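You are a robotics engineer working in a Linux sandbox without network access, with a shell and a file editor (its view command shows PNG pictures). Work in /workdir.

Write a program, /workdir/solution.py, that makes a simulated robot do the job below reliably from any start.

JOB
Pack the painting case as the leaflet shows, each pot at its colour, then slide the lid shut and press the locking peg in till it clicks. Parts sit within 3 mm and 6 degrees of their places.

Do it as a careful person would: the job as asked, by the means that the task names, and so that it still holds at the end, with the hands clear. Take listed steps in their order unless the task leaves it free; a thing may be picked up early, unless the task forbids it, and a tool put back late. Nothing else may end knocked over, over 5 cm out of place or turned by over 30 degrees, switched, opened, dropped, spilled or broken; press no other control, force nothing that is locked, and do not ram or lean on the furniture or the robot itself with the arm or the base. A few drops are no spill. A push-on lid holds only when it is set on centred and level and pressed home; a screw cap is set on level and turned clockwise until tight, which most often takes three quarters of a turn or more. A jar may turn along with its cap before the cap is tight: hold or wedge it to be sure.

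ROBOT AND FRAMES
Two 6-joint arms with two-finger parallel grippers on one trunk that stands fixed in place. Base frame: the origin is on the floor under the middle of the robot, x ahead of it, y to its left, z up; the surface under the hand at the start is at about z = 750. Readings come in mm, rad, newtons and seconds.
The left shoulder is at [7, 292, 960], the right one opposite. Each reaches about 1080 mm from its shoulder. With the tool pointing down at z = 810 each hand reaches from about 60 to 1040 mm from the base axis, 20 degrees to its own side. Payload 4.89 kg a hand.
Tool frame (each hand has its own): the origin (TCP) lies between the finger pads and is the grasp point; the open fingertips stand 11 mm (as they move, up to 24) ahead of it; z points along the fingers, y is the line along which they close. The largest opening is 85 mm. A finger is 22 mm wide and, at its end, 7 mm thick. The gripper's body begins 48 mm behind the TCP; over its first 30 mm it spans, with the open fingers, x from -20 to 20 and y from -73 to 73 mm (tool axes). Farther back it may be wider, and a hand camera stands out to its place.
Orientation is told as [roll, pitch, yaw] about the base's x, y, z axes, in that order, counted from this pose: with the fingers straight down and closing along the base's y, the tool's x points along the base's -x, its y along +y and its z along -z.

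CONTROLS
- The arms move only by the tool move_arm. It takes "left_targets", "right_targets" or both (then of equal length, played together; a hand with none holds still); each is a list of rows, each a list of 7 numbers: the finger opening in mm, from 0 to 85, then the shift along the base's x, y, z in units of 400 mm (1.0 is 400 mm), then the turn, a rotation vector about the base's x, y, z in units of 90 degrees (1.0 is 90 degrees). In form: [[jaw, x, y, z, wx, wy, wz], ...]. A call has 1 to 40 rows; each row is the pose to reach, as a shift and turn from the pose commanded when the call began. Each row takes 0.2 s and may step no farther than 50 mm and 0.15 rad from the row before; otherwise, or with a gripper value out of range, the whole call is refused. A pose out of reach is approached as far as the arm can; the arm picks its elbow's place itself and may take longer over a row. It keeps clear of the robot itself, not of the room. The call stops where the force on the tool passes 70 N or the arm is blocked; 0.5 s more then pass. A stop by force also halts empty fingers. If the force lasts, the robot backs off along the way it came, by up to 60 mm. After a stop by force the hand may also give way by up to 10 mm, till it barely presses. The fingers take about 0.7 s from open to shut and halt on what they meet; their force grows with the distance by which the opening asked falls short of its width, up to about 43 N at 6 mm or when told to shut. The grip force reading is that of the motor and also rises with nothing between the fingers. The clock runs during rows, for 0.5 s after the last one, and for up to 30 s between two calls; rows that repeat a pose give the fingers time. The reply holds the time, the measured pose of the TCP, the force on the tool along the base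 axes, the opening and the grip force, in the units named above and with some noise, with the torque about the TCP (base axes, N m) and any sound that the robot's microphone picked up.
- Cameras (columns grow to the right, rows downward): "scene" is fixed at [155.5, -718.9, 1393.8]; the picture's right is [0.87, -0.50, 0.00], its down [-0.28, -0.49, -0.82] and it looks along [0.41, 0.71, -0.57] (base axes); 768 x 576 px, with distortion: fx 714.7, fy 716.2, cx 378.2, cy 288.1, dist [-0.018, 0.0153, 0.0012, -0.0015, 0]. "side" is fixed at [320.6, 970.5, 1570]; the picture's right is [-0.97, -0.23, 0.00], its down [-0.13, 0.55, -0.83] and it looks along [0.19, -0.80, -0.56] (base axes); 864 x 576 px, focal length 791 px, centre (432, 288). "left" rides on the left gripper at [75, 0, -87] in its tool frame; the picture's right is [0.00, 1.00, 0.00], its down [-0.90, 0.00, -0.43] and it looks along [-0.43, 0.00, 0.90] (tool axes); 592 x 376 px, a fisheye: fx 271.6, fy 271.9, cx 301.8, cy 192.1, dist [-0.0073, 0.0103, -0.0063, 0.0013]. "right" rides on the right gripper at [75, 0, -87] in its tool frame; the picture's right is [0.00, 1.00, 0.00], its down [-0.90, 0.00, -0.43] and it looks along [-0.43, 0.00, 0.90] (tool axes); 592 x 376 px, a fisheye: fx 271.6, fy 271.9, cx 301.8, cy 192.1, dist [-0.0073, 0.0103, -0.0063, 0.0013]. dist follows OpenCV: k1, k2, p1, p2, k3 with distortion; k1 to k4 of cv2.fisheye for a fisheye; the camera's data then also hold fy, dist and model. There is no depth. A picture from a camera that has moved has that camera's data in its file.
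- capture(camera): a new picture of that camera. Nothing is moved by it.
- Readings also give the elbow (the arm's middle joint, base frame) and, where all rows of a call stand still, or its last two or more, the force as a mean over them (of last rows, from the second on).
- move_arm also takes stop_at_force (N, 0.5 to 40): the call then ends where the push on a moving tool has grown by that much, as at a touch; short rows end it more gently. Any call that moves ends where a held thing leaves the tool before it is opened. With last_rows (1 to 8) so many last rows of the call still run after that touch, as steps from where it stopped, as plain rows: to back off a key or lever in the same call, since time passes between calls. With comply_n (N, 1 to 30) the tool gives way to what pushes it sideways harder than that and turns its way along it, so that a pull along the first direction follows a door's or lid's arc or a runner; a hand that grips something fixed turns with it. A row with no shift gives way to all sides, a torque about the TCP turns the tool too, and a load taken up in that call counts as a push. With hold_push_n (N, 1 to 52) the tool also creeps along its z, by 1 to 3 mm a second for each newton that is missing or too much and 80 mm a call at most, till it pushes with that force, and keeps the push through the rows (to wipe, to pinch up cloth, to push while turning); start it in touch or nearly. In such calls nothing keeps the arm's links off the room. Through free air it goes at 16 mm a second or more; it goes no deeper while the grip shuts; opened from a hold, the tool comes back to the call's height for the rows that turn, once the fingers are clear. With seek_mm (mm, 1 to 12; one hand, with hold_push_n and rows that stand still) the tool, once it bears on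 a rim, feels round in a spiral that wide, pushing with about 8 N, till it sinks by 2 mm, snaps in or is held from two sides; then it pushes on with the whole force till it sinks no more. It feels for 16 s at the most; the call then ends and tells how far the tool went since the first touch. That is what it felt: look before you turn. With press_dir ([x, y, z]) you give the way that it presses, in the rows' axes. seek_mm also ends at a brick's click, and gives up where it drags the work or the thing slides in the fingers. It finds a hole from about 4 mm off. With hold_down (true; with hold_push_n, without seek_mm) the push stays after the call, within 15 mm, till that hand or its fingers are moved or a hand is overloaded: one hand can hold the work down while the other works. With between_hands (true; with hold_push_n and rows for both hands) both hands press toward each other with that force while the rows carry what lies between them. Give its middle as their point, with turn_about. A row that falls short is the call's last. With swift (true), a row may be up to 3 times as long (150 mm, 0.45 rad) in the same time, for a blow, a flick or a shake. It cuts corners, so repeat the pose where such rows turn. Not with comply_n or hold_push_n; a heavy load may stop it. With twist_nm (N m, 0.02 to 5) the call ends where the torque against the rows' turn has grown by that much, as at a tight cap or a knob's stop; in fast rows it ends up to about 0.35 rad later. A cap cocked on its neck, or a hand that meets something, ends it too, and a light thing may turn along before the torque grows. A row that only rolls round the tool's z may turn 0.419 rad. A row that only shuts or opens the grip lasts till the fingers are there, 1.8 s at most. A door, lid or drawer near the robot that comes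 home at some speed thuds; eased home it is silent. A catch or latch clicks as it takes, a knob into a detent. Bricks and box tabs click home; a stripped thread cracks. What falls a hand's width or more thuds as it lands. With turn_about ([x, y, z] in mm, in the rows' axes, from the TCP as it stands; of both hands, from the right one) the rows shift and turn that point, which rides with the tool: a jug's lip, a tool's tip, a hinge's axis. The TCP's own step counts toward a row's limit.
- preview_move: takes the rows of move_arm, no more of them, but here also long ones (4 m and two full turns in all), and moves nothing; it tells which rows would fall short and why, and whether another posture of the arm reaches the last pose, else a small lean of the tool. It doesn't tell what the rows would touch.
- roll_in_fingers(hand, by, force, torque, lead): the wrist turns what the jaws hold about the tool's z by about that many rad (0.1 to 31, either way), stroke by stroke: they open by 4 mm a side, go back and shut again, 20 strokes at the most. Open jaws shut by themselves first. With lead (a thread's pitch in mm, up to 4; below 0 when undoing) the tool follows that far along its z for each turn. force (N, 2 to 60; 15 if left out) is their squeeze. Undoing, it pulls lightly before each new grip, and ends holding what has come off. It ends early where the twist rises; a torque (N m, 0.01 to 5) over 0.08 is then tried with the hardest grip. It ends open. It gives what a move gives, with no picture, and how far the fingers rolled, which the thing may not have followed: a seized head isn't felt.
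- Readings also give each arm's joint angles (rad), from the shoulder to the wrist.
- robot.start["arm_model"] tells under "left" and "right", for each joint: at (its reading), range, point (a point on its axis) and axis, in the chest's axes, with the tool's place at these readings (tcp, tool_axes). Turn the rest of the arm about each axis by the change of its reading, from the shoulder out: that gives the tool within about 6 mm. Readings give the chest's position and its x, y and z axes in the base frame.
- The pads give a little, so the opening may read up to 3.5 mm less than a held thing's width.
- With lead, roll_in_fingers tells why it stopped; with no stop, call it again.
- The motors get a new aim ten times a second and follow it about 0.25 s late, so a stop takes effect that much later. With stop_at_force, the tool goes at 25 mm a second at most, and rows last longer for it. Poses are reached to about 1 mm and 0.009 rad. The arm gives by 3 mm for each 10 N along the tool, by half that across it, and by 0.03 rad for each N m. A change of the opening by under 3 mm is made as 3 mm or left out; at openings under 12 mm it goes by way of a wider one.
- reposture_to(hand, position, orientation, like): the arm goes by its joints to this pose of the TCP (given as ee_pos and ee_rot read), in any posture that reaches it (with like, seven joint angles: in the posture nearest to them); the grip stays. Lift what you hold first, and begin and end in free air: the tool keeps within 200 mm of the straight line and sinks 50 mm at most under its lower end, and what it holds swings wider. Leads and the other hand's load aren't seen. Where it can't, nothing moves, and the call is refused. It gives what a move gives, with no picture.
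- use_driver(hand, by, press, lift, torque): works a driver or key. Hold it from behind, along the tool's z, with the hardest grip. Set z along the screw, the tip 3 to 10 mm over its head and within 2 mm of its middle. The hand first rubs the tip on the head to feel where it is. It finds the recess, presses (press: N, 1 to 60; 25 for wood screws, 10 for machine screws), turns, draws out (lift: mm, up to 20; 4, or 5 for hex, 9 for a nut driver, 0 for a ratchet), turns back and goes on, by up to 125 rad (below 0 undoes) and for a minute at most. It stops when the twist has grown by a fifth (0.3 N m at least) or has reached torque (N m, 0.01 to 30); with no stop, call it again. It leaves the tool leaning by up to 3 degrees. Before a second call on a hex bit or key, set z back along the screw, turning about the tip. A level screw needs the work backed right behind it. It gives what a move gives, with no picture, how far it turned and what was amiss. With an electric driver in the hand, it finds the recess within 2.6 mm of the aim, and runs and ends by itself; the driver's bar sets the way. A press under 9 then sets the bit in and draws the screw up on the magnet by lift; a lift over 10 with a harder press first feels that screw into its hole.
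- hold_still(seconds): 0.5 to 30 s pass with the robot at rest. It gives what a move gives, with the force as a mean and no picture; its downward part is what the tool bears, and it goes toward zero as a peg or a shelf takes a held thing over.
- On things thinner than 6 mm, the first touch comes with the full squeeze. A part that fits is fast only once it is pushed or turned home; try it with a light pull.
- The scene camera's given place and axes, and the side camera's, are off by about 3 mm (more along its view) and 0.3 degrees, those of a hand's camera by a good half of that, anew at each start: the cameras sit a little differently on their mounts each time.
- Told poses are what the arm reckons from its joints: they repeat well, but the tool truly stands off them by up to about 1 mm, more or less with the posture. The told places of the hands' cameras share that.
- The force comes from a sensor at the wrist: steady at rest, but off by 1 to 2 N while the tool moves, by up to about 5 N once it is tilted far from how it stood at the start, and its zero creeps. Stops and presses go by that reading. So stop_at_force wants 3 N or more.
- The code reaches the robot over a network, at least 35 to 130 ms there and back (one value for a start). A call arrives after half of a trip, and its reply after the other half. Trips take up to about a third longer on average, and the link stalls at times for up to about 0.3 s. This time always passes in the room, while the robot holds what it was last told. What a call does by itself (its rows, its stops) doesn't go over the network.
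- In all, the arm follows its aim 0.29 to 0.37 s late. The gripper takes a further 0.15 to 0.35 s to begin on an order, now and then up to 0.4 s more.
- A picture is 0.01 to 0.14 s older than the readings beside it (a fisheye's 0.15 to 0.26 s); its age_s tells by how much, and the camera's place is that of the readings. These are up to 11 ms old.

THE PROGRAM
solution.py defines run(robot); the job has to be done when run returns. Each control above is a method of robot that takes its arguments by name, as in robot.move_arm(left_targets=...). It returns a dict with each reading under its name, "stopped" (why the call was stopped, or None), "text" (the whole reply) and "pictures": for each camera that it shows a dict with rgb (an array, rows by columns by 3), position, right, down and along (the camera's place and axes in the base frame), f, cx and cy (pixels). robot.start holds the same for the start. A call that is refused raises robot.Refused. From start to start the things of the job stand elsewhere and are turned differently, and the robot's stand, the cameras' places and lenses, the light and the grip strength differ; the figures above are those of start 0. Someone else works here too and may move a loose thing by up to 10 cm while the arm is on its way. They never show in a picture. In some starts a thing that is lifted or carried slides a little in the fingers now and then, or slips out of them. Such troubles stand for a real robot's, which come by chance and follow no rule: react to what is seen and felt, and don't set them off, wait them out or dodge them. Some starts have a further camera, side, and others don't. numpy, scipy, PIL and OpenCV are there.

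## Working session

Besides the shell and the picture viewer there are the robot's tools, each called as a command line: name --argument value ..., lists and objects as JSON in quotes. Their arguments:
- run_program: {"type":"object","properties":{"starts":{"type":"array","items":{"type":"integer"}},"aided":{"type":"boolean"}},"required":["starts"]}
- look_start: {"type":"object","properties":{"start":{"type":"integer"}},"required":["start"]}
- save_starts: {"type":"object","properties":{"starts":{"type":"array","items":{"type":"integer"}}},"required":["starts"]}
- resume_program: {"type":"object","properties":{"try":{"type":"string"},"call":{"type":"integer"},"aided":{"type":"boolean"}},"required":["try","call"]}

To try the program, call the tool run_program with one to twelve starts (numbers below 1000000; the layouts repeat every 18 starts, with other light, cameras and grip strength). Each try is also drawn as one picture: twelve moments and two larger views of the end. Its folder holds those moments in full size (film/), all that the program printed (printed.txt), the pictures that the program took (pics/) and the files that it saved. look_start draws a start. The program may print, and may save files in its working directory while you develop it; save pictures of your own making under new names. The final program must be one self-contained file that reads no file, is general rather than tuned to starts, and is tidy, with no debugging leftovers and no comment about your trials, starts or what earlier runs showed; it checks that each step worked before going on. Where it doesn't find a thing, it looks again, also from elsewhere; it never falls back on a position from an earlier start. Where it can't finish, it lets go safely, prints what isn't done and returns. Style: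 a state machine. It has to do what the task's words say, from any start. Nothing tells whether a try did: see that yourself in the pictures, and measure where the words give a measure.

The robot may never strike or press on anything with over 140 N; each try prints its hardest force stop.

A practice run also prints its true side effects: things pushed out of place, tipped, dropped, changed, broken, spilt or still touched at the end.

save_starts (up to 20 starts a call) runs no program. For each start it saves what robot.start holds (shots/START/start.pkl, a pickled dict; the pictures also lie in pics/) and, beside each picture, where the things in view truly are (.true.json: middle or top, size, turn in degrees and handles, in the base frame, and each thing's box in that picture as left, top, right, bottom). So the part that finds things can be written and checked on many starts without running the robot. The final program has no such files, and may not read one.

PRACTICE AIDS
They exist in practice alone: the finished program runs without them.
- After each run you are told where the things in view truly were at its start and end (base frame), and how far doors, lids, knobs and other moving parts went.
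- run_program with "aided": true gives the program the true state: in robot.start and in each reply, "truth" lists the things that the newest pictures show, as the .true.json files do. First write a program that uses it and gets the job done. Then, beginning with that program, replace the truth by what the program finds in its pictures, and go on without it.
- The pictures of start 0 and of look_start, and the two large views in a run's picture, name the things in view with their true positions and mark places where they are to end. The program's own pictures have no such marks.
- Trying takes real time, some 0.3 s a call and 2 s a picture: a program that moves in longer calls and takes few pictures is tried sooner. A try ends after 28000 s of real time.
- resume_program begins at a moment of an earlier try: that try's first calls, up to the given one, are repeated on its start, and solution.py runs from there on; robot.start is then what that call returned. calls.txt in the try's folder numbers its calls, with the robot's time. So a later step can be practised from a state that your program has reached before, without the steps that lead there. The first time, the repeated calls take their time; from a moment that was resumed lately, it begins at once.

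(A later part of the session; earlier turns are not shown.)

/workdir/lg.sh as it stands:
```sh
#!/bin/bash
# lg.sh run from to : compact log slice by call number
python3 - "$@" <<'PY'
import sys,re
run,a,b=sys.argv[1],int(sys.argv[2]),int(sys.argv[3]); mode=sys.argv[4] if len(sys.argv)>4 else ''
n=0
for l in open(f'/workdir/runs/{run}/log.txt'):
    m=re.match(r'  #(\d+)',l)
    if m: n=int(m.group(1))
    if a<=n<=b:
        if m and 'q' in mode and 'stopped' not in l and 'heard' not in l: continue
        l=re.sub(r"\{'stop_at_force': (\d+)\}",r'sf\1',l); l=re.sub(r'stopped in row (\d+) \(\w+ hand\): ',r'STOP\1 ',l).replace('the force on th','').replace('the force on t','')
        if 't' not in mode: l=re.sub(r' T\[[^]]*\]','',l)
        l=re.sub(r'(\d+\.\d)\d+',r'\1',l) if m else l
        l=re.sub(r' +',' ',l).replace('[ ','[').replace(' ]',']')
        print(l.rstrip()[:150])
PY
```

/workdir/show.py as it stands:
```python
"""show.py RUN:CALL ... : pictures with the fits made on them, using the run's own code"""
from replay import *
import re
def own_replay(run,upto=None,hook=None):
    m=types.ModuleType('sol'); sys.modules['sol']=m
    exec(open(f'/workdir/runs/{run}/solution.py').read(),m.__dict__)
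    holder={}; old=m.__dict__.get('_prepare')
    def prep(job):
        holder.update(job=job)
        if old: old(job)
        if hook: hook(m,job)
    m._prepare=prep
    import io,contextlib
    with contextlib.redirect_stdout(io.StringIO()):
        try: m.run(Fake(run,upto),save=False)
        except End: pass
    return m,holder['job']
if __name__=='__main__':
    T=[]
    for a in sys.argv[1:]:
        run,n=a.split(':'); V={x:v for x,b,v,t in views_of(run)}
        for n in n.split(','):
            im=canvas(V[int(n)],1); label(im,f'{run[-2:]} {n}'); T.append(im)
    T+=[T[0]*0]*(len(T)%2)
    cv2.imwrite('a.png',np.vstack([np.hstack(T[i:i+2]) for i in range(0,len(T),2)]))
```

```bash
cd /workdir && sed -n 1,340p src/i_job.py
```

```text
# ---------------------------------------------------------------------------------------------
# The job. Each state is a method that returns the next state.
# ---------------------------------------------------------------------------------------------

MOST_SETBACKS = 8
GOOD_FIT = 0.5
BOARD_GRID = box(np.arange(-205, 120, 8), np.arange(-365, 380, 8), [0])
OVERVIEWS = [(x, y, 1060) for y in (40, 300, -220) for x in (600, 480, 700)]
STATIONS = [(-75, 220), (-75, -240), (-75, 0), (-170, -240), (-170, 220), (-170, 0),
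            (30, -260), (30, 240), (-75, -400), (-75, 400)]


class GiveUp(Exception):
    """The job can't be finished."""


class Job:
    def __init__(self, robot):
        self.robot = robot
        self.readings = dict(robot.start)
        self.left, self.right = (Arm(robot, side, self.readings) for side in ('left', 'right'))
        self.arm = self.left
        self.case = None
        self.parts = []
        self.part = None
        self.sightings = {tint: [] for tint in TINTS}   # the loose parts' poses as last seen
        self.mirages = {tint: [] for tint in TINTS}     # sightings that a closer look disproved
        self.bare = np.zeros(len(BOARD_GRID), bool)     # where the board was seen to be free
        self.whereabouts = None  # the pose of the part in work, as last seen
        self.grip = None        # the tool pose from which to grip it
        self.failed_grips = []
        self.held = None        # its pose in the tool's axes
        self.misses = 0         # how often it failed to go in since it was gripped
        self.troubled = False   # whether the packed parts may have been disturbed

    def run(self):
        state = self.find_case
        while state:
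            try:
                state = state()
            except (Setback, self.robot.Refused) as setback:
                print(f'{self.part.name if self.part else "case"}: {setback}')
                state = self.recover
            except GiveUp as reason:
                print(f'Stopping: {reason}')
                state = self.finish

    # What is known about the room ------------------------------------------------------------

    def at(self, x, y, z, yaw=0):
        """An upright tool pose in the case's axes."""
        return self.case @ upright_tool((x, y, z), yaw)

    @property
    def lid(self):
        return next(part for part in self.parts if part.kind is LID)

    def in_grooves(self, frame):
        """Whether the part in work is the lid, and caught under the rails in this pose."""
        x, y, z = carry(inverse(self.case @ self.lid.place), frame[:3, 3])
        return self.part.kind is LID and abs(x) < 6 and -215 < y < 10 and abs(z) < 9

    def packed_solids(self, apart_from=None):
        return [(part.kind.whole, self.case @ part.place) for part in self.parts
                if part.packed and part is not apart_from]

    def loose_solids(self, apart_from=None):
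        kinds = {part.tint: part.kind for part in self.parts}
        return [(kinds[tint].whole, frame) for tint, frames in self.sightings.items()
                for frame in frames if not (tint == self.part.tint and apart_from is not None
                                            and norm(frame[:3, 3] - apart_from[:3, 3]) < 15)]

    def surroundings(self, apart_from=None):
        return [(CASE, self.case), *self.packed_solids(), *self.loose_solids(apart_from)]

    def ground_under(self, point):
        """The height of the case's floor, the board or the table at a point."""
        x, y, _ = carry(inverse(self.case), point)
        if abs(x) < 66 and abs(y) < 124:
            return self.case[2, 3] + CASE_FLOOR
        on_board = abs(x + 45) < 170 and abs(y - 4) < 380
        return self.case[2, 3] - (0 if on_board else BOARD_THICKNESS)

    def floor_under(self, point):
        """The height of what a thing at this point would rest on."""
        x, y, _ = carry(inverse(self.case), point)
        if abs(x) < 66 and abs(y) < 124:
            return self.case[2, 3] + (43 if self.lid.packed else 15)
        return self.ground_under(point)

    def within_bounds(self, point):
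        x, y, _ = carry(inverse(self.case), point)
        return -340 < x < 200 and abs(y) < 540

    def shares(self, view, tint):
        """Where the picture has a tint, apart from known things that have much the same."""
        known = [(view.hand, view.tool, 2)]
        known += [(part.kind.whole, self.case @ part.place, 2) for part in self.parts
                  if part.packed and part.kind is not LID and tint in (part.tint, 'brass')]
        if self.lid.packed:
            known = [known[0], (LID.marks, self.case @ self.lid.place, 2)]
        known += [(RING, self.case @ part.place, 2) for part in self.parts
                  if part.kind is POT and not part.packed and tint in (part.tint, 'brass')]
        if tint in ('brown', 'brass'):
            known += [(WALLS, self.case, 2)]
            known += [(part.kind.whole, frame, 4) for part in self.parts
                      if part.tint not in (tint, 'brass') for frame in self.sightings[part.tint]]
        unknown = ~np.any([view.mask(*thing) for thing in known], axis=0)
        return cv2.GaussianBlur(view.tint(tint) * unknown, (0, 0), 1.0)

    def starts(self, view, kind, shares, pixels, limit=STEEP):
        """The most promising poses for a patch of colour, if it has a fitting size and place."""
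        spots = view.on_plane(pixels, self.case[2, 3] + 10)
        middle, size = spots.mean(0), norm(np.ptp(spots, axis=0)) / kind.length
        if not (self.within_bounds(middle) and view.faces(middle, limit) and 0.25 < size < 3):
            return []
        ranked = sorted(guesses(view, kind, shares, pixels, self.floor_under(middle)),
                        key=lambda guess: -guess[0])
        return [frame for merit, frame in ranked[:6] if merit > max(0.2, 0.7 * ranked[0][0])]

    def find_all(self, view, kind, tint, screens):
        """The parts of one kind and tint that a picture shows, the likeliest first."""
        shares, found = self.shares(view, tint), []
        for pixels in itertools.islice(blobs(shares), 10):
            while len(pixels) >= 30:
                starts = self.starts(view, kind, shares, pixels)
                frame, quality = best_fit([view], kind, tint, starts[:4], screens)
                if quality > GOOD_FIT:
                    quality *= likeness(view, kind, tint, frame)
                if quality <= GOOD_FIT:
                    break
                found.append((quality, frame))
                explained = view.mask(kind.whole, frame)
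                shares[explained] = 0
                rest = pixels[~explained[pixels[:, 1], pixels[:, 0]]]
                pixels = rest if len(rest) < 0.8 * len(pixels) else []
        return [frame for _, frame in sorted(found, key=lambda pair: -pair[0])]

    def chart(self, view, screens=()):
        """Notes where a picture shows the board to be bare, and where not."""
        board = carry(self.case, BOARD_GRID)
        seen = view.sees(board, [(CASE, self.case), *screens]) & view.faces(board, 50)
        if seen.any():
            self.bare[seen] = sample(view.tint('grey'), view.project(board[seen])) > 0.5

    def scan(self, view):
        """Updates the sightings of all loose parts from a picture."""
        self.chart(view)
        screens = [(CASE, self.case), *self.packed_solids()]
        loose = [part for part in self.parts if not part.packed]
        loose.sort(key=lambda part: (part.kind is PEG, part.kind is RIB))
        for tint, kind in {part.tint: part.kind for part in loose}.items():
            found = [frame for frame in self.find_all(view, kind, tint, screens)
                     if all(norm(frame[:2, 3] - old[:2, 3]) > 15 for old in self.mirages[tint])]
            unseen = [frame for frame in self.sightings[tint]
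                      if all(norm(frame[:2, 3] - new[:2, 3]) > 20 for new in found)
                      and not (view.faces(frame[:3, 3]) and
                               view.sees(carry(frame, kind.whole.edges[::7]), screens, 15).all())]
            self.sightings[tint] = (found + unseen)[:sum(part.tint == tint for part in loose)]

    def sight_case(self, view, screens=()):
        """Follows the case, which has play on its board. Tells whether it was seen."""
        if self.lid.packed:
            return self.sight_lid(view, screens)
        case, share = fit_case(view, self.case, [*self.packed_solids(), *screens])
        if share > 0.6:
            self.case = case
        return share > 0.6

    def sight_lid(self, view, screens=()):
        """Follows the shut case by its lid."""
        lid, quality = fit_part([view], LID, self.lid.tint, self.case @ self.lid.place,
                                (4, 4, 0.02, 0.01, 0.01, 2), [(WALLS, self.case), *screens])
        if quality > GOOD_FIT:
            self.case = lid @ inverse(self.lid.place)
        return quality > GOOD_FIT

    # Moving about ----------------------------------------------------------------------------

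    def other(self, arm):
        return self.right if arm is self.left else self.left

    def ceiling(self):
        """The height over which nothing stands."""
        return 8 + max(carry(frame, solid.corners)[:, 2].max() for solid, frame in
                       [(CASE, self.case), *self.packed_solids(), *self.loose_solids()])

    def load(self):
        """The held part's corners in the tool's axes."""
        return carry(self.held, self.part.kind.whole.corners)

    def lifted(self, tool, opening, load=None):
        """The tool pose raised, if need be, till the hand and its load clear everything."""
        points = hand_solid(opening).corners
        if load is not None:
            points = np.vstack([points, load])
        return shifted(tool, max(0, self.ceiling() - carry(tool, points)[:, 2].min()) * Z)

    def travel(self, arm, goal, opening=None, rest=3):
        """Up, across and down to a goal, with whatever the hand holds."""
        laden = arm.gripped_width is not None
        load = self.load() if laden else None
        start, end = (self.lifted(tool, min(arm.width, 28), load) for tool in (arm.tool, goal))
        if start[2, 3] > arm.tool[2, 3] + 2:
            arm.reach(start, pace=12 if laden else 30)
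        slow = laden and self.part.kind is LID
        arm.reach(end, goal, opening=opening, pace=25 if laden else 45,
                  twist=3.5 if slow else 8, rest=rest)

    def park(self, arm):
        spot = upright_tool(self.case[:3, 3] + (-60, 370 * arm.sign, 220), 0)
        if norm(spot[:3, 3] - arm.tool[:3, 3]) > 20:
            self.travel(arm, spot, WIDE_OPEN, rest=0)

    def work_at(self, point):
        """Takes the hand on the side of a point, and gets the other out of its way."""
        offset = point[1] - self.case[1, 3]
        if abs(offset) > 150:
            self.arm = self.left if offset > 0 else self.right
        self.park(self.other(self.arm))

    # States: getting to know the room --------------------------------------------------------

    def find_case(self):
        views = itertools.chain(
            (arm.view(self.robot.start['pictures'][arm.side]) for arm in (self.left, self.right)),
            map(self.overview, OVERVIEWS))
        self.case = next((case for case in map(spot_case, views) if case is not None), None)
        if self.case is None:
            raise GiveUp('the case was not found')
        return self.calibrate

    def overview(self, position):
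        arm = self.left if position[1] > 0 else self.right
        idle = self.other(arm)
        idle.move(upright_tool((550, 430 * idle.sign, 1060), 0))
        arm.move(upright_tool(position, 0), rest=3)
        return arm.look()

    def calibrate(self):
        """Each hand looks at the case from four sides, then over its half of the board."""
        for arm, station in ((self.right, STATIONS[1]), (self.left, STATIONS[0])):
            self.arm = arm
            self.park(self.other(arm))
            views = []
            for y, yaw, roll in ((-30, -90, 0), (0, 0, 22), (0, 0, -22), (50, 90, 0)):
                self.travel(arm, nudged(self.at(0, y, 105, yaw), [0, 0, 0, roll, 0, 0]), WIDE_OPEN)
                views.append(arm.look())
            case, share = calibrate(views, self.case)
            if share < 0.6:
                raise GiveUp('the case was not seen well')
            arm.mount.cast = board_cast(views[1], case)
            if self.parts:
                arm.mount.offset = self.case[:3, 3] - case[:3, 3]
                arm.aim = shifted(arm.aim, arm.mount.offset)
            else:
                self.case, self.parts = case, leaflet_steps(well_colours(views[-1], case))
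                self.part = self.parts[0]
            self.survey(station)
        return self.choose

    def survey(self, station):
        self.work_at(carry(self.case, (*station, 0)))
        self.travel(self.arm, self.at(*station, 215), WIDE_OPEN)
        self.scan(self.arm.look())

    # States: one part after the other --------------------------------------------------------

    def choose(self):
        self.part = next((part for part in self.parts if not part.packed), None)
        if self.part is None:
            return self.finish
        self.whereabouts, self.failed_grips = self.case @ self.part.place, []
        return self.review if self.part.kind is LID and self.troubled else self.search

    def review(self):
        """After trouble, makes sure before the lid goes on that all is still in its place."""
        self.troubled = False
        self.work_at(self.case[:3, 3])
        self.travel(self.arm, self.at(0, 50, 130, 90), WIDE_OPEN)
        view = self.arm.look()
        self.sight_case(view)
        for part in self.parts:
            if part.packed and part.kind is not RIB and not self.looks_packed(view, part):
                part.packed = False
                self.sightings[part.tint].append(self.case @ part.place)
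        return self.choose

    def search(self):
        """Goes by the nearest sighting of the part, or looks round for it."""
        part, last = self.part, self.whereabouts[:3, 3]
        if part.setbacks > MOST_SETBACKS:
            raise GiveUp(f'the {part.name} could not be put in its place')
        x, y, _ = carry(inverse(self.case), last)
        for station in sorted(STATIONS, key=lambda station: norm(np.subtract(station, (x, y)))):
            if not self.sightings[part.tint]:
                self.survey(station)
        if not self.sightings[part.tint]:
            if not self.mirages[part.tint]:
                raise GiveUp(f'the {part.name} was not found')
            self.mirages[part.tint].clear()
            return self.search
        self.sightings[part.tint].sort(key=lambda frame: norm(frame[:3, 3] - last))
        self.whereabouts = self.sightings[part.tint][0]
        return self.locate

    def plan_grip(self):
        """The grip with the most room for the fingers, less what it costs in turns and detours."""
        part, frame = self.part, self.whereabouts
        obstacles = [(FITTINGS, self.case), *self.packed_solids(), *self.loose_solids(frame)]

        def cost(grip):
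            total = grip.cost + abs(lean_and_yaw(grip.tool)[3] - part.yaws[0]) / 900
            if grip.purpose == 'pack':
                seat = self.seat(inverse(grip.tool) @ frame)
                total += abs(lean_and_yaw(seat)[3] - part.yaws[0]) / 200
            total += 2.2 * sum(grip.resembles(failed) for failed in self.failed_grips)
            return total - 0.6 * (self.grip is not None and grip.resembles(self.grip))

        best, merit = None, -np.inf
        for family in (proper_grips, makeshift_grips):
            if family is makeshift_grips and (part.kind is LID or merit > AMPLE_ROOM - MOVE_COST):
                break
            grips = [grip for grip in family(part, frame) if self.arm.can_turn_to(grip.tool)]
            for price, grip in sorted(zip(map(cost, grips), grips), key=lambda pair: pair[0]):
                if grip.play - price > merit:
                    room = clearance(grip, obstacles)
                    best, merit = max((best, merit), (grip, min(room, 3 * room - 5) - price),
                                      key=lambda pair: pair[1])
        if best is None:
            self.sightings[part.tint] = self.sightings[part.tint][1:]
            raise Setback('it lies so that it cannot be gripped')
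        lowest = carry(best.tool, hand_solid(best.width).corners)[:, 2].min()
        best.tool = shifted(best.tool, max(0, self.ground_under(frame[:3, 3]) + 0.5 - lowest) * Z)
        return best

    def locate(self):
        """Looks at the part from aside and from right above its grip."""
        self.work_at(self.whereabouts[:3, 3])
        arm, views, self.grip = self.arm, [], None
```

```bash
cd /workdir && sed -n 340,660p src/i_job.py; cat debug_tail.py drop.py
```

```text
        arm, views, self.grip = self.arm, [], None
        while True:
            self.grip = self.plan_grip()
            opening = self.grip.opening
            hover = self.lifted(self.grip.approach, opening)
            if len(views) > 1 and norm(difference(hover, arm.tool)) < 16:
                return self.grasp
            if not views:
                inward = np.sign(hover[:3, 1] @ (self.case[:3, 3] - hover[:3, 3]) + 1e-6)
                hover, opening = shifted(hover, 55 * inward * hover[:3, 1] + 35 * Z), WIDE_OPEN
            self.travel(arm, hover, opening)
            if len(views) > 3:
                return self.grasp
            views.append(arm.look())
            self.measure(views)

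    def measure(self, views):
        """Finds the part near where it was last seen, in all views at once."""
        part, last = self.part, self.whereabouts
        starts = [last, last @ pose(rotation=UPSIDE_DOWN)] if part.kind.round else [last]
        for view in views[-2:]:
            shares, pixel = self.shares(view, part.tint), view.project(last[:3, 3])
            patches = sorted(blobs(shares), key=lambda pixels: norm(pixels - pixel).min())
            for pixels in patches[:1]:
                starts += self.starts(view, part.kind, shares, pixels, limit=65)
        screens = self.surroundings(last)
        frame, quality = best_fit(views, part.kind, part.tint, starts, screens)
        others = [seen for seen in self.sightings[part.tint]
                  if min(norm(seen[:3, 3] - near[:3, 3]) for near in (last, frame)) > 15]
        if quality < GOOD_FIT:
            self.sightings[part.tint] = others
            self.mirages[part.tint].append(last)
            raise Setback('it is not where it was last seen')
        self.whereabouts, self.sightings[part.tint] = frame, [frame, *others]

    def grasp(self):
        arm, part, grip = self.arm, self.part, self.grip
        if part.kind is not LID and self.in_place(part, self.whereabouts):
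            return self.tamp_peg if part.kind is PEG else self.note_packed
        arm.move(grip.approach, grip.tool, opening=grip.opening, pace=5, stop_at_force=5)
        blocked = norm(arm.tool[:3, 3] - grip.tool[:3, 3]) > 2.5
        if grip.purpose == 'move' or not blocked:
            arm.move(opening=0)
        if arm.opening or not grip.holds(arm.width):
            self.failed_grips.append(grip)
            arm.move(opening=grip.opening)
            arm.move(grip.approach, pace=15)
            raise Setback('the fingers met something on their way down' if blocked
                          else 'the fingers did not close on it')
        arm.gripped_width, self.misses = arm.width, 0
        self.held = inverse(arm.tool) @ self.whereabouts
        if grip.purpose != 'move':
            self.held = squared(part.kind, self.held)
        self.sightings[part.tint] = self.sightings[part.tint][1:]
        if grip.purpose != 'pack':
            return self.set_down
        return self.slide_lid if self.in_grooves(self.whereabouts) else self.align

    def seat(self, held):
        """The tool pose that holds the part in its place."""
        part = self.part
        goal, options = self.case @ part.place, []
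        lean = turn(Y, -np.sign(part.place[0, 3]) * 9) if part.kind is CANDLE else np.eye(3)
        for yaw in part.yaws:
            wanted = self.case @ pose(rotation=lean) @ upright_tool((0, 0, 0), yaw)
            tool = equivalent(part.kind, goal, wanted @ held) @ inverse(held)
            options.append((norm(difference(tool, wanted)[3:]), tool))
        return min(options, key=lambda option: option[0])[1]

    def inspect(self):
        """Looks how the part sits in the fingers, and gives the picture."""
        part, view = self.part, self.arm.look()

        def fit(pitch, spread, reaches):
            pivot = pose((0, 0, 15), turn(Y, pitch)) @ pose((0, 0, -15))
            return fit_part([view], part.kind, part.tint, view.tool @ pivot @ self.held, spread,
                            reaches=reaches, axes=view.tool[:3, :3])

        frame, steady = fit(0, (0.1, 0.5, 0.05, 0.03, 0.05, 0.2), (3,))
        slid, quality = max((fit(pitch, (0.5, 0.5, 6, 0.1, 5, 0.3), (16, 8, 4))
                             for pitch in ((0,) if steady > 0.7 else (0, -12, 12, -24, 24))),
                            key=lambda result: result[1])
        before, after = (view.project(carry(equivalent(part.kind, option, frame),
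                                            part.kind.whole.corners)) for option in (frame, slid))
        if part.kind is LID or (quality > steady + 0.08 and norm(after - before).max() > 2.5):
            frame = slid
        if max(quality, steady) > 0.4:
            self.held = inverse(view.tool) @ frame
        return view

    def align(self):
        """Sees the held part and the case in one picture."""
        arm, part = self.arm, self.part
        spot = shifted(self.seat(self.held), self.case[:3, :2] @ part.handling.inspect)
        self.travel(arm, self.lifted(spot, arm.width, self.load()))
        view = self.inspect()
        if part.kind is LID:
            return self.enter_lid
        self.sight_case(view, [(part.kind.whole, view.tool @ self.held)])
        return self.enter_rib if part.kind is RIB else self.insert

    def enter_rib(self):
        """Brings the rib in between the rails. The two ribs lean on opposite sides."""
        arm, part = self.arm, self.part
        side = (-1) ** (self.parts.index(part) + self.misses)
        frame = equivalent(RIB, self.case @ part.place, self.seat(self.held) @ self.held)
        across, along = side * self.case[:3, 0], side * self.case[:3, 1]
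        tools = [nudged(frame, np.r_[shift * across + height * Z, tilt * along]) @ inverse(self.held)
                 for shift, height, tilt in RIB_ENTRY]
        self.travel(arm, tools[0], rest=0)
        arm.move(*tools[1:], shifted(tools[-1], -25 * Z), pace=2.5,
                 stop_at_force=part.handling.push)
        height = arm.tool[2, 3] - self.seat(self.held)[2, 3]
        return self.release if height < part.handling.caught else self.withdraw

    def insert(self):
        """Lowers the part by feel; where it lands beside its seat, tries a little aside."""
        arm, part = self.arm, self.part
        seat, entry = self.seat(self.held), part.handling.depth + 4
        self.travel(arm, shifted(seat, entry * Z), rest=0)
        for shift in [(0, 0), *part.handling.search]:
            goal = shifted(seat, self.case[:3, :2] @ shift)
            if any(shift):
                arm.move(shifted(arm.aim, 2 * Z), shifted(goal, entry * Z), pace=2, rest=1)
            arm.move(shifted(goal, -4 * Z), pace=2.5, stop_at_force=part.handling.push)
            height = arm.tool[2, 3] - seat[2, 3]
            if height < part.handling.caught:
                return self.press_peg if part.kind is PEG else self.release
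            entry = height + 2
        return self.withdraw

    def withdraw(self):
        self.misses += 1
        self.arm.reach(shifted(self.arm.aim, 25 * Z), pace=8)
        if self.misses > 3:
            raise Setback('it did not go into its place')
        return self.align

    def lid_tool(self, gap, lift=0, dip=0):
        """The tool pose that holds the lid a gap short of shut, lifted and its nose dipped."""
        lid = shifted(self.part.place, (0, -gap, lift))
        pivot = pose(carry(lid, self.part.handling.tip))
        dipped = nudged(pivot, [0, 0, 0, -dip, 0, 0]) @ inverse(pivot) @ lid
        return self.case @ dipped @ inverse(self.held)

    def lid_gap(self):
        return -(inverse(self.case @ self.part.place) @ self.arm.tool @ self.held)[1, 3]

    def enter_lid(self):
        """The side walls centre the lid's nose; dipped onto the grooves' floors, it slips in."""
        arm, lift = self.arm, LID_LIFTS[self.misses]
        arm.reach(self.lid_tool(LID_RUN, 14), self.lid_tool(LID_RUN, 7), pace=8)
        stuck = arm.move(self.lid_tool(LID_RUN, lift), self.lid_tool(218, lift),
                         self.lid_tool(210, lift, 1.8), self.lid_tool(185, lift, 1.8),
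                         pace=3, twist=0.5, stop_at_force=7)
        return self.draw_lid if stuck else self.slide_lid

    def slide_lid(self):
        """Slides the lid on till it stops."""
        for gap in (120, 50, -7):
            if gap < self.lid_gap() and self.arm.move(self.lid_tool(gap), pace=5, stop_at_force=5):
                break
        if self.lid_gap() > 4:
            return self.draw_lid
        # The hand gives way after a stop and takes the lid along, so it leans on once more.
        self.arm.move(shifted(self.arm.aim, 3.5 * self.case[:3, 1]), pace=1, rest=2)
        return self.release

    def draw_lid(self):
        """Draws a lid that has jammed back out of its grooves."""
        self.arm.move(self.lid_tool(LID_RUN, 1), pace=5, stop_at_force=12)
        if self.lid_gap() < LID_RUN - 10:
            raise Setback('it is stuck in its grooves')
        return self.withdraw

    def press(self, depth):
        """Presses straight down, and tells whether that ended with the click of a catch."""
        self.arm.move(shifted(self.arm.aim, -depth * Z), pace=1.5, stop_at_force=26)
        return any(sound in self.readings['text'] for sound in ('snap', 'click'))

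    def press_peg(self):
        clicked = self.press(17)
        self.let_go()
        return self.check if clicked else self.tamp_peg

    def tamp_peg(self):
        """Presses a peg that has not clicked yet with the tips of the shut fingers."""
        arm = self.arm
        head = self.at(*carry(self.part.place, (0, 0, 16 + finger_reach(0))), self.part.yaws[0])
        self.travel(arm, shifted(head, 17 * Z), opening=0)
        home = self.press(28) or abs(arm.tool[2, 3] - head[2, 3]) < 1.5
        arm.reach(shifted(arm.aim, 30 * Z), pace=10)
        if not home:
            raise Setback('it did not click')
        return self.check

    def let_go(self):
        """Opens the fingers a little and draws the hand back."""
        arm = self.arm
        self.whereabouts = arm.tool @ self.held
        arm.gripped_width = None
        arm.move(opening=max(13, arm.width + 8))
        arm.reach(arm.aim @ pose((0, 0, -35)), pace=15)

    def release(self):
        self.let_go()
        return self.check

    def in_place(self, part, frame):
        distance, angle = deviation(part.kind, frame, self.case @ part.place)
        return distance < 2.4 and angle < 4.5

    def looks_packed(self, view, part):
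        screens = [(CASE, self.case), *self.packed_solids(apart_from=part)]
        frame, quality = fit_part([view], part.kind, part.tint, self.case @ part.place,
                                  (3, 3, 0.3, 0.3, 0.3, 2), screens, (5, 3))
        if part.kind is BRUSH and reversal([view], frame) > 0.33:
            return False
        return quality > GOOD_FIT and self.in_place(part, frame)

    def check(self):
        arm, part = self.arm, self.part
        x, y, _ = part.place[:3, 3]
        self.travel(arm, self.at(x * 0.5, -60 if part.kind is LID else y + 15, 100, part.yaws[0]),
                    WIDE_OPEN)
        view = arm.look()
        if part.kind is LID:
            in_place = self.sight_lid(view)
        else:
            self.sight_case(view, [(part.kind.whole, self.case @ part.place)])
            in_place = self.looks_packed(view, part)
        if not in_place:
            self.sightings[part.tint].insert(0, self.whereabouts)
            raise Setback('it does not sit in its place')
        return self.note_packed

    def note_packed(self):
        self.part.packed = True
        self.sightings[self.part.tint] = [frame for frame in self.sightings[self.part.tint]
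                                          if norm(frame[:3, 3] - self.whereabouts[:3, 3]) > 15]
        return self.choose

    # States: trouble and the end -------------------------------------------------------------

    def free_spot(self, tool):
        """A shift along the board that puts the held part and the hand on bare board."""
        taken = KDTree(carry(self.case, BOARD_GRID[~self.bare])[:, :2])
        points = carry(tool, np.vstack([hand_solid(self.arm.width + 8).edges[::3],
                                        carry(self.held, self.part.kind.whole.edges[::3])]))
        low = points[points[:, 2] < self.case[2, 3] + 55, :2]
        side = self.arm.sign * np.arange(150, 331, 15)
        spots = carry(self.case, box(np.arange(-150, 61, 15), side, [0]))
        middle = spots.mean(0)
        return max(spots, key=lambda spot: min(taken.query(low + spot[:2])[0].min(), 30)
                   - norm(spot - middle) / 30) * (1, 1, 0)

    def set_down(self):
        """Stands or lays the held part on the board, so that it can be gripped anew."""
        arm, part = self.arm, self.part
        self.park(self.other(arm))
        self.travel(arm, self.lifted(self.at(-80, 230 * arm.sign, 100), arm.width, self.load()))
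        view = arm.look() if self.grip.purpose == 'move' else self.inspect()
        self.chart(view, [(part.kind.whole, view.tool @ self.held)])
        tools = [upright_tool((0, 0, 0), arm.sign * yaw) for yaw in (100, 10)]
        tools = [pose(rotation=shortest_turn(tool[:3, :3] @ self.grip.top, Z)) @ tool
                 for tool in tools]
        tool = tools[int((tools[0] @ self.held)[0, 2] > 0.7)]
        corners = carry(tool, self.load())
        tool = shifted(tool, (*-corners.mean(0)[:2], self.case[2, 3] - corners[:, 2].min()))
        part.setbacks += 0.5
        self.lower(shifted(tool, self.free_spot(tool)))
        return self.search

    def put_back(self):
        """Returns the held part to where it was taken from."""
        self.lower(equivalent(self.part.kind, self.whereabouts, self.grip.tool @ self.held)
                   @ inverse(self.held))
        return self.choose

    def lower(self, tool):
        self.travel(self.arm, shifted(tool, 25 * Z), rest=0)
        self.arm.move(shifted(tool, -5 * Z), pace=2.5, stop_at_force=3)
        self.let_go()
        self.sightings[self.part.tint].insert(0, self.whereabouts)

    def recover(self):
        """Frees the hand and looks where the part has got to."""
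        arm, part = self.arm, self.part
        if part is None:
            raise GiveUp('the case could not be reached')
        part.setbacks += 1
        self.troubled = True
        if part.setbacks > MOST_SETBACKS + 3:
            raise GiveUp('the hand cannot move as it should')
        if arm.gripped_width is not None:
            if not self.in_grooves(arm.tool @ self.held):
                return self.put_back
            self.let_go()
            self.sightings[part.tint] = [self.whereabouts]
            return self.search
        if arm.opening == 0:
            self.whereabouts = pose(arm.tool[:3, 3])
            arm.move(opening=self.grip.opening)
        x, y, _ = carry(inverse(self.case), self.whereabouts[:3, 3])
        self.survey((np.clip(x, -170, 30), np.clip(y, -400, 400)))
        return self.search

    def finish(self):
        for arm in (self.arm, self.other(self.arm)):
            arm.gripped_width = None
            arm.move(opening=min(WIDE_OPEN, arm.width + 8))
            if self.case is not None:
                self.park(arm)
        missing = [part.name for part in self.parts if not part.packed]
        print(f'Not in place: {", ".join(missing)}' if missing or not self.parts
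              else 'The case is packed, shut and locked.')


def run(robot):
    Job(robot).run()


# ======================= development recorder (not part of the final program) =======================
import pickle as _pk, traceback as _tb, time as _time
np.set_printoptions(precision=2, suppress=True, linewidth=170)
_LOG = []
def _log(*a): _LOG.append(' '.join(str(x) for x in a))
class _Rec:
    def __init__(s, robot):
        s.r = robot; s.calls = []; s.start = robot.start; s.Refused = robot.Refused; s.job = None; s.truth = robot.start.get('truth')
    def __getattr__(s, name):
        f = getattr(s.r, name)
        def g(**kw):
            try: r = f(**kw)
            except s.Refused as e:
                s.calls.append((name, kw, str(e))); _log('   REFUSED', e); raise
            s.calls.append((name, kw, dict(r))); n = len(s.calls)
            if r.get('truth'): s.truth = r['truth']
            if name == 'capture':
                o = ''; job = s.job
                if r.get('truth') and job.part and (job.arm.gripped_width or job.state_name == 'locate'):
                    ts = [t for t in r['truth'] if t['name'].endswith(job.part.kind.name) and (job.part.kind is not POT or t['name'].startswith(job.part.tint))]
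                    if ts:
                        t = min(ts, key=lambda t: norm(np.array(t['centre']) - job.arm.tool[:3, 3]))
                        if job.arm.gripped_width: o = f"TRUEHELD {carry(inverse(job.arm.tool), t['centre'])} tilt {t['tilt']} est {job.held[:3, 3]}"
                        else: o = f"TRUE {carry(inverse(job.case), t['centre'])} yaw {t['yaw']} tilt {t['tilt']}"
                _log(f'  #{n} capture', kw['camera'], o)
            elif name == 'preview_move': _log(f'  #{n} preview', r['text'][:300])
            else:
                side = kw.get('hand') or ('left' if 'left_targets' in kw else 'right'); rows = kw.get(side + '_targets', [])
                c = s.job.case[:3, 3] if s.job.case is not None else 0
                extra = [l[:150] for l in r['text'].split('\n') if l and not l.startswith(('left_', 'right_', 'chest', 'clock', 'left joints', 'right joints', 'stopped'))]
                _log(f"  #{n} {r['clock']} {side[0]}{len(rows)} p{np.array(r[side+'_ee_pos'])-c} r{np.degrees(r[side+'_ee_rot'])} F{r[side+'_force']} T{r[side+'_torque']} w{r[side+'_width']}",
                     {k: v for k, v in kw.items() if 'targets' not in k} or '', (r['stopped'] or '')[:45], extra or '')
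            return r
        return g
def _rel(job, f):
    f = inverse(job.case) @ f; return f'{f[:3, 3]} z{f[:3, 2]} x{f[:3, 0]}'
def _instrument(job, rec):
    g = globals()
    def wrap(name, show):
        f = g.get('_o_' + name) or g[name]; g['_o_' + name] = f
        def w(*a, **k):
            r = f(*a, **k); show(r, *a, **k); return r
        g[name] = w
    def who(): return [f.name for f in _tb.extract_stack()[-6:-2]]
    def s_fit(r, views, kind, tint, guess, *a, **k):
        w = who()
        if 'best_fit' not in w:
            ax = k.get('axes', np.eye(3)); d = difference(r[0], guess); _log('    fit', tint, round(r[1], 2), ax.T @ d[:3], ax.T @ d[3:])
            if _KEEP: _FITS.append((len(rec.calls), w[-1], views, kind, tint, r[0], r[1]))
    def s_best(r, views, kind, tint, starts, screens):
        if r[0] is not None:
            _log('    best', tint, len(views), len(starts), round(r[1], 2), _rel(job, r[0])); _KEEP and _FITS.append((len(rec.calls), who()[-1], list(views), kind, tint, r[0], r[1]))
    wrap('fit_part', s_fit); wrap('best_fit', s_best)
    wrap('fit_case', lambda r, v, guess, *a, **k: _log('    case', round(r[1], 2), difference(r[0], guess)[[0, 1, 2, 5]]) if 'calibrate' not in who() else None)
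    wrap('calibrate', lambda r, views, *a, **k: _log('    calib', round(r[1], 2), r[0][:3, 3], views[0].mount.error))
    for name in STATES:
        def mk(name, f):
            def w():
                o = ''; job.state_name = name
                if job.part and rec.truth and name in ('recover', 'note_packed'):
                    ts = [t for t in rec.truth if t['name'].endswith(job.part.kind.name) and (job.part.kind is not POT or t['name'].startswith(job.part.tint))]
                    if ts:
                        t = min(ts, key=lambda t: norm(np.array(t['centre']) - job.arm.tool[:3, 3])); o = f"truth {np.array(t['centre']) - job.case[:3, 3]} {t['yaw']} {t['tilt']}"
                _log('>', name, job.part.name if job.part else '', o); return f()
            return w
        if hasattr(job, name): setattr(job, name, mk(name, getattr(job, name)))
STATES = 'find_case calibrate choose search locate grasp align enter_rib withdraw set_down insert slide_lid enter_lid draw_lid tamp_peg put_back press_peg release check note_packed recover finish hand_over put_down review'.split()
_FITS = []; _KEEP = False
def run(robot, save=True):
    globals()['_KEEP'] = not save; rec = _Rec(robot); job = rec.job = Job(rec); _instrument(job, rec); t = _time.process_time()
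    import builtins
    globals()['print'] = lambda *a: (_log('!!', *a), sum(l == _LOG[-1] for l in _LOG) > 2 or builtins.print(len(rec.calls), *a))
    try:
        if '_prepare' in globals(): _prepare(job)
        job.run()
    except Exception: _log(_tb.format_exc()); builtins.print(_tb.format_exc()[-900:])
    finally:
        if save:
            _pk.dump((dict(robot.start), rec.calls), open('rec.pkl', 'wb')); open('log.txt', 'w').write('\n'.join(_LOG) + '\n')
        builtins.print('calls', len(rec.calls), 'cpu', round(_time.process_time() - t))
    return job

DROP_P = dict(rib=.25, pot=.2, candle=.4, brush=.6, lid=.5, peg=.6)
def _prepare(job):
    rng = np.random.default_rng(int(np.asarray(job.robot.start['pictures']['left']['rgb'], int).sum()))
    done = set(); align = job.align
    def w():
        part, arm = job.part, job.arm
        if part not in done and (done.add(part) or rng.random() < DROP_P[part.kind.name]):
            load = carry(job.held, part.kind.whole.corners)
            spot = shifted(job.seat(job.held), job.case[:3, :2] @ part.handling.inspect)
            a, b = (job.lifted(t, arm.width, load) for t in (arm.tool, spot))
            steps = [a, *path(a, b, 25, 8)]; k = rng.integers(len(steps))
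            arm.reach(a, pace=12); arm.move(steps[k], pace=25); arm.gripped_width = None
            arm.move(steps[min(k + 3, len(steps) - 1)], opening=arm.width + 12, pace=25); arm.move(opening=0)
            _log('!! INJECTED', part.name); job.troubled = True; return job.recover
        return align()
    job.align = w
```

```bash
cd /workdir && grep -n "INJECTED\|!!" runs/024_start52/log.txt | head -20; ./lg.sh 024_start52 180 215
```

```text
61:!! INJECTED rib
369:!! INJECTED candle
395:!! candle: the hand could not get there
421:!! candle: the fingers did not close on it
477:!! brush: the fingers did not close on it
500:!! brush: the fingers met something on their way down
528:!! brush: the fingers met something on their way down
552:!! brush: the fingers did not close on it
577:!! brush: it slipped out of the fingers
598:!! brush: the fingers did not close on it
621:!! brush: the fingers did not close on it
644:!! brush: the fingers did not close on it
667:!! brush: the fingers did not close on it
678:!! Stopping: the brush could not be put in its place
683:!! Not in place: brush, lid, peg
 #180 capture left
 best white 2 6 0.9 [-169.95 246.67 18.82] z[-0. 1. -0.01] x[-0.08 -0.01 -1.]
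> grasp candle
 #181 327.9 l10 p[-169.6 257.2 36.2] r[-0.1 0. 90.0] F[0.3, -0.3, 0.1] w35.5 sf5
 #182 329.2 l1 p[-169.6 257.2 36.1] r[-0.1 0. 90.0] F[0.4, -0.4, 0.1] w21.5
 #183 331.0 l5 p[-170.2 257.3 84.3] r[-0.1 0. 90.0] F[0.3, -0.6, -0.9] w21.5
 #184 333.9 l11 p[-54.7 24.7 83.9] r[7.6 -0.6 89.9] F[-0.2, -0.6, -0.9] w21.5
 #185 335.6 l2 p[-33.5 -16.0 84.3] r[8.7 -0.6 89.9] F[-0.1, -0.3, -0.7] w33.2
 #186 337.1 l1 p[-33.5 -16.0 84.3] r[8.7 -0.6 89.9] F[-0.3, -0.3, -0.9] w0.0
!! INJECTED candle
> recover candle
 #187 338.7 l1 p[-33.5 -16.0 84.3] r[8.7 -0.6 89.9] F[-0.2, -0.4, -1.0] w36.0
 #188 342.6 l16 p[-33.5 -15.9 213.3] r[0. -0.1 -0.1] F[0.1, -0.8, -0.3] w85.2
 #189 capture left
 best white 1 2 0.57 [-31.86 0.01 17.29] z[-0.13 0.99 -0.02] x[-0. -0.02 -1.]
 best white 1 2 0.18 [97.6 66.57 14.72] z[-0.01 -1. 0.] x[-0. -0. -1.]
 best purple 1 2 0.76 [72.99 -249.2 13.29] z[-0.01 1. 0.] x[0. 0. -1.]
 best pink 1 1 0.91 [-160.4 27.01 11.28] z[0.01 -0.01 1.] x[-1. -0.01 0.]
 best brass 1 2 0.82 [-164.68 -166.41 14.69] z[-0.01 -0.02 1.] x[1. -0.01 0.01]
> search candle
> locate candle
 #190 347.6 l17 p[41.9 -18.3 102.0] r[17.9 0. 97.1] F[-0.9, -1.2, -1.8] w85.2
 #191 capture left
 best white 1 4 0.93 [-33.98 -4.62 29.6] z[-0.19 0.98 0.07] x[-0.01 0.07 -1.]
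 #192 350.3 l6 p[-10.0 -28.2 87.3] r[18.1 -0.1 100.7] F[0.3, -1.3, -1.7] w36.5
 #193 capture left
 best white 2 6 0.94 [-36.26 -3.44 26.11] z[-0.17 0.98 0.1] x[-0.13 0.08 -0.99]
> grasp candle
 #194 354.3 l11 p[-27.0 -29.7 40.4] r[18.1 -0.1 99.6] F[-0.1, -1.5, -1.4] w28.5 sf5
 #195 355.8 l1 p[-27.0 -29.6 40.2] r[18.1 -0.1 99.6] F[-0.3, -1.3, -1.7] w21.5
> set_down candle
 #196 357.3 l4 p[-26.4 -29.2 84.1] r[17.8 0. 99.4] F[1.6, -1.2, -2.2] w22.0
 #197 361.4 l17 p[-80.1 229.2 98.9] r[-0.8 -0.5 -1.3] F[0.7, -9.4, 1.0] w23.2
 #198 capture left
 #199 365.3 l15 p[-32.8 286.2 63.9] r[0.6 0.1 99.5] F[-9.3, -11.2, 24.5] w21.5
!! candle: the hand could not get there
> recover candle
> put_back candle
 #200 366.6 l3 p[-33.3 286.1 84.6] r[0.5 -0.1 99.5] F[-0.4, -0.5, -1.3] w21.5
 #201 370.2 l14 p[-27.6 -29.8 65.1] r[17.9 -0.5 99.6] F[0.0, -1.5, -1.5] w21.5
 #202 373.3 l12 p[-26.9 -30.0 35.8] r[17.9 -0.6 99.6] F[-0.4, -2.0, 0.6] w21.5 sf3
 #203 374.6 l1 p[-27.2 -29.7 35.3] r[17.8 -0.2 99.5] F[-0.2, -1.5, -1.3] w29.5
 #204 375.9 l3 p[-16.0 -28.2 68.6] r[17.8 -0.2 99.5] F[0.0, -1.5, -1.8] w29.5
> choose candle
> search candle
> locate candle
 #205 377.4 l1 p[-16.3 -28.1 83.1] r[17.8 -0.2 99.5] F[-0.3, -1.2, -1.8] w29.5
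 #206 379.4 l6 p[39.0 -18.4 101.5] r[17.9 0.1 99.6] F[-0.4, -1.1, -1.5] w85.2
 #207 capture left
 best white 1 4 0.92 [-43.98 -9.85 11.73] z[-0.21 0.98 -0.03] x[0. -0.03 -1.]
 #208 385.9 l23 p[-20.3 -25.0 83.4] r[-17.9 0.1 -48.5] F[-0.3, -1.2, -1.8] w36.5
 #209 capture left
 best white 2 6 0.88 [-44.77 -10.18 10.49] z[-0.19 0.98 -0.01] x[-0.08 -0.02 -1.]
 #210 390.4 l12 p[-45.8 -41.5 81.0] r[-0.2 -22. -4.3] F[-0.3, 0.7, 1.7] w18.5
 #211 capture left
 best white 3 6 0.87 [-44.75 -10.16 10.47] z[-0.19 0.98 -0.01] x[-0.08 -0.02 -1.]
> grasp candle
 #212 394.9 l11 p[-29.2 -42.9 38.2] r[-0.2 -22. -4.3] F[-0.1, 0.6, 3.0] w18.5 sf5
 #213 396.2 l1 p[-29.3 -42.8 38.0] r[-0.2 -22. -4.3] F[-0.7, 0.7, 2.2] w0.0
 #214 397.5 l1 p[-29.3 -42.8 38.0] r[-0.2 -22. -4.3] F[-0.4, 0.5, 2.1] w18.8
 #215 399.0 l4 p[-45.9 -41.8 79.4] r[-0.2 -22. -4.3] F[-0.5, 0.2, 1.5] w18.8
!! candle: the fingers did not close on it
> recover candle
```

```bash
cd /workdir && python3 show.py 024_start52:189,193,198,207 && ls runs/024_start52 runs/024_start52/film | head -40
```

```text
runs/024_start52:
calls.txt
film
film.png
log.txt
pics
printed.txt
rec.pkl
solution.py

runs/024_start52/film:
00_0s.png
01_28s.png
02_54s.png
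03_87s.png
04_113s.png
05_145s.png
06_184s.png
07_233s.png
08_293s.png
09_386s.png
10_478s.png
11_591s.png
```

View /workdir/a.png

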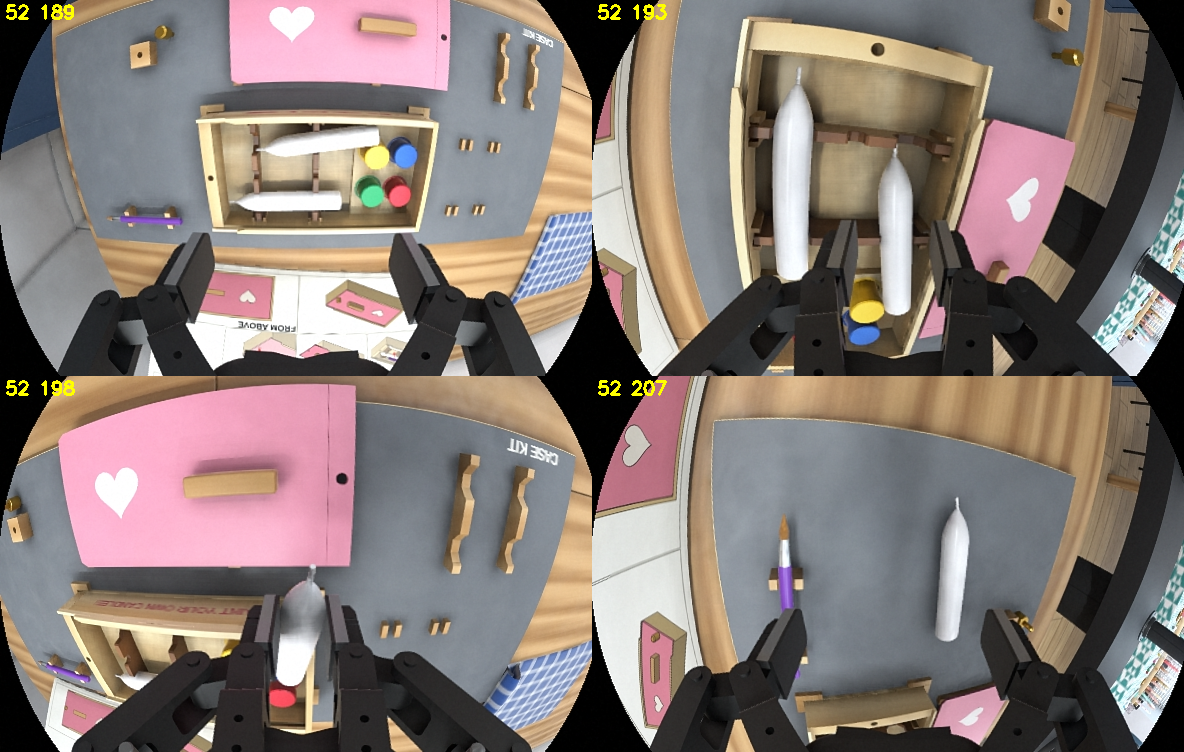

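```bash
cd /workdir && grep -n "!!\|REFUSED" runs/024_start53/log.txt | head -20; grep -n -B22 -A6 -m1 "REFUSED" runs/024_start53/log.txt | cut -c1-170
```

```text
94:!! INJECTED rib
150:!! INJECTED blue pot
435:!! INJECTED lid
492:   REFUSED row 1 steps farther than a row can; nothing moved
493:!! peg: row 1 steps farther than a row can; nothing moved
515:   REFUSED row 1 steps farther than a row can; nothing moved
516:!! peg: row 1 steps farther than a row can; nothing moved
538:   REFUSED row 1 steps farther than a row can; nothing moved
539:!! peg: row 1 steps farther than a row can; nothing moved
561:   REFUSED row 1 steps farther than a row can; nothing moved
562:!! peg: row 1 steps farther than a row can; nothing moved
584:   REFUSED row 1 steps farther than a row can; nothing moved
585:!! peg: row 1 steps farther than a row can; nothing moved
607:   REFUSED row 1 steps farther than a row can; nothing moved
608:!! peg: row 1 steps farther than a row can; nothing moved
630:   REFUSED row 1 steps farther than a row can; nothing moved
631:!! peg: row 1 steps farther than a row can; nothing moved
653:   REFUSED row 1 steps farther than a row can; nothing moved
654:!! peg: row 1 steps farther than a row can; nothing moved
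676:   REFUSED row 1 steps farther than a row can; nothing moved
470-  #220 376.9 r6 p[  0.95 -29.19  70.27] r[ 0.11 -0.29 90.18] F[-2.3, -5.5, 1.3] T[-0.39, -0.09, -0.03] w14.0   
471-> release lid 
472-  #221 379.4 r1 p[  0.85 -29.29  70.27] r[ 0.11 -0.4  90.18] F[-1.0, -0.4, -0.3] T[0.04, -0.13, 0.02] w22.1   
473-  #222 380.7 r3 p[  1.05 -27.69 104.97] r[ 0.11 -0.4  90.18] F[-0.9, 0.5, -0.4] T[-0.08, -0.14, 0.01] w22.1   
474-> check lid 
475-  #223 382.3 r5 p[  0.15 -60.49 100.27] r[-0.23 -0.11 90.3 ] F[-0.2, 0.6, 0.0] T[-0.09, -0.02, 0.0] w85.3   
476-  #224 capture right 
477-    fit pink 0.77 [-0.41  1.65 -0.  ] [0.   0.   0.11]
478-> note_packed lid 
479-> choose lid 
480-> search peg 
481-> locate peg 
482-  #225 386.5 r17 p[-155.23 -208.24  127.97] r[ -0.17 -28.99  -3.38] F[-1.4, 0.4, 0.0] T[-0.06, -0.18, -0.04] w85.3   
483-  #226 capture right 
484-    best brass 1 3 0.78 [-121.84 -261.16    5.96] z[-1.    0.03 -0.  ] x[ 0.  0. -1.]
485-  #227 388.6 r6 p[-158.03 -260.84   93.57] r[  0.   -30.19  -1.6 ] F[-1.0, 0.6, 0.3] T[-0.1, -0.11, -0.06] w29.6   
486-  #228 capture right 
487-    best brass 2 5 0.82 [-123.78 -260.24    8.29] z[-1.    0.04 -0.  ] x[ 0.   -0.01 -1.  ]
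488-> grasp peg 
489-  #229 392.4 r14 p[-137.43 -260.54   29.87] r[  0.   -30.08  -1.6 ] F[-1.7, 0.8, -0.2] T[-0.13, -0.23, -0.07] w29.6 {'stop_at_force': 5}  
490-  #230 393.8 r1 p[-137.43 -260.44   29.77] r[  0.   -30.08  -1.6 ] F[-1.7, 0.8, -0.2] T[-0.13, -0.24, -0.07] w14.8   
491-  #231 395.7 r6 p[-138.13 -260.64   95.87] r[  0.   -30.08  -1.6 ] F[-1.0, 0.0, -0.5] T[-0.02, -0.15, -0.02] w14.8   
492:   REFUSED row 1 steps farther than a row can; nothing moved
493-!! peg: row 1 steps farther than a row can; nothing moved
494-> recover peg 
495-> put_back peg 
496-  #233 397.0 r3 p[-137.73 -260.54   55.07] r[  0.   -30.19  -1.6 ] F[-1.5, 0.9, 0.2] T[-0.13, -0.16, -0.08] w14.8   
497-  #234 400.0 r12 p[-137.43 -260.74   29.77] r[  0.   -30.08  -1.6 ] F[-1.1, -0.1, 0.3] T[0.0, -0.26, 0.0] w14.8 {'stop_at_force': 3} stopped in row 12 (right hand): t
498-  #235 401.3 r1 p[-137.43 -260.74   29.67] r[  0.   -30.19  -1.6 ] F[-1.5, -0.2, -0.4] T[0.0, -0.23, 0.01] w23.7   
```

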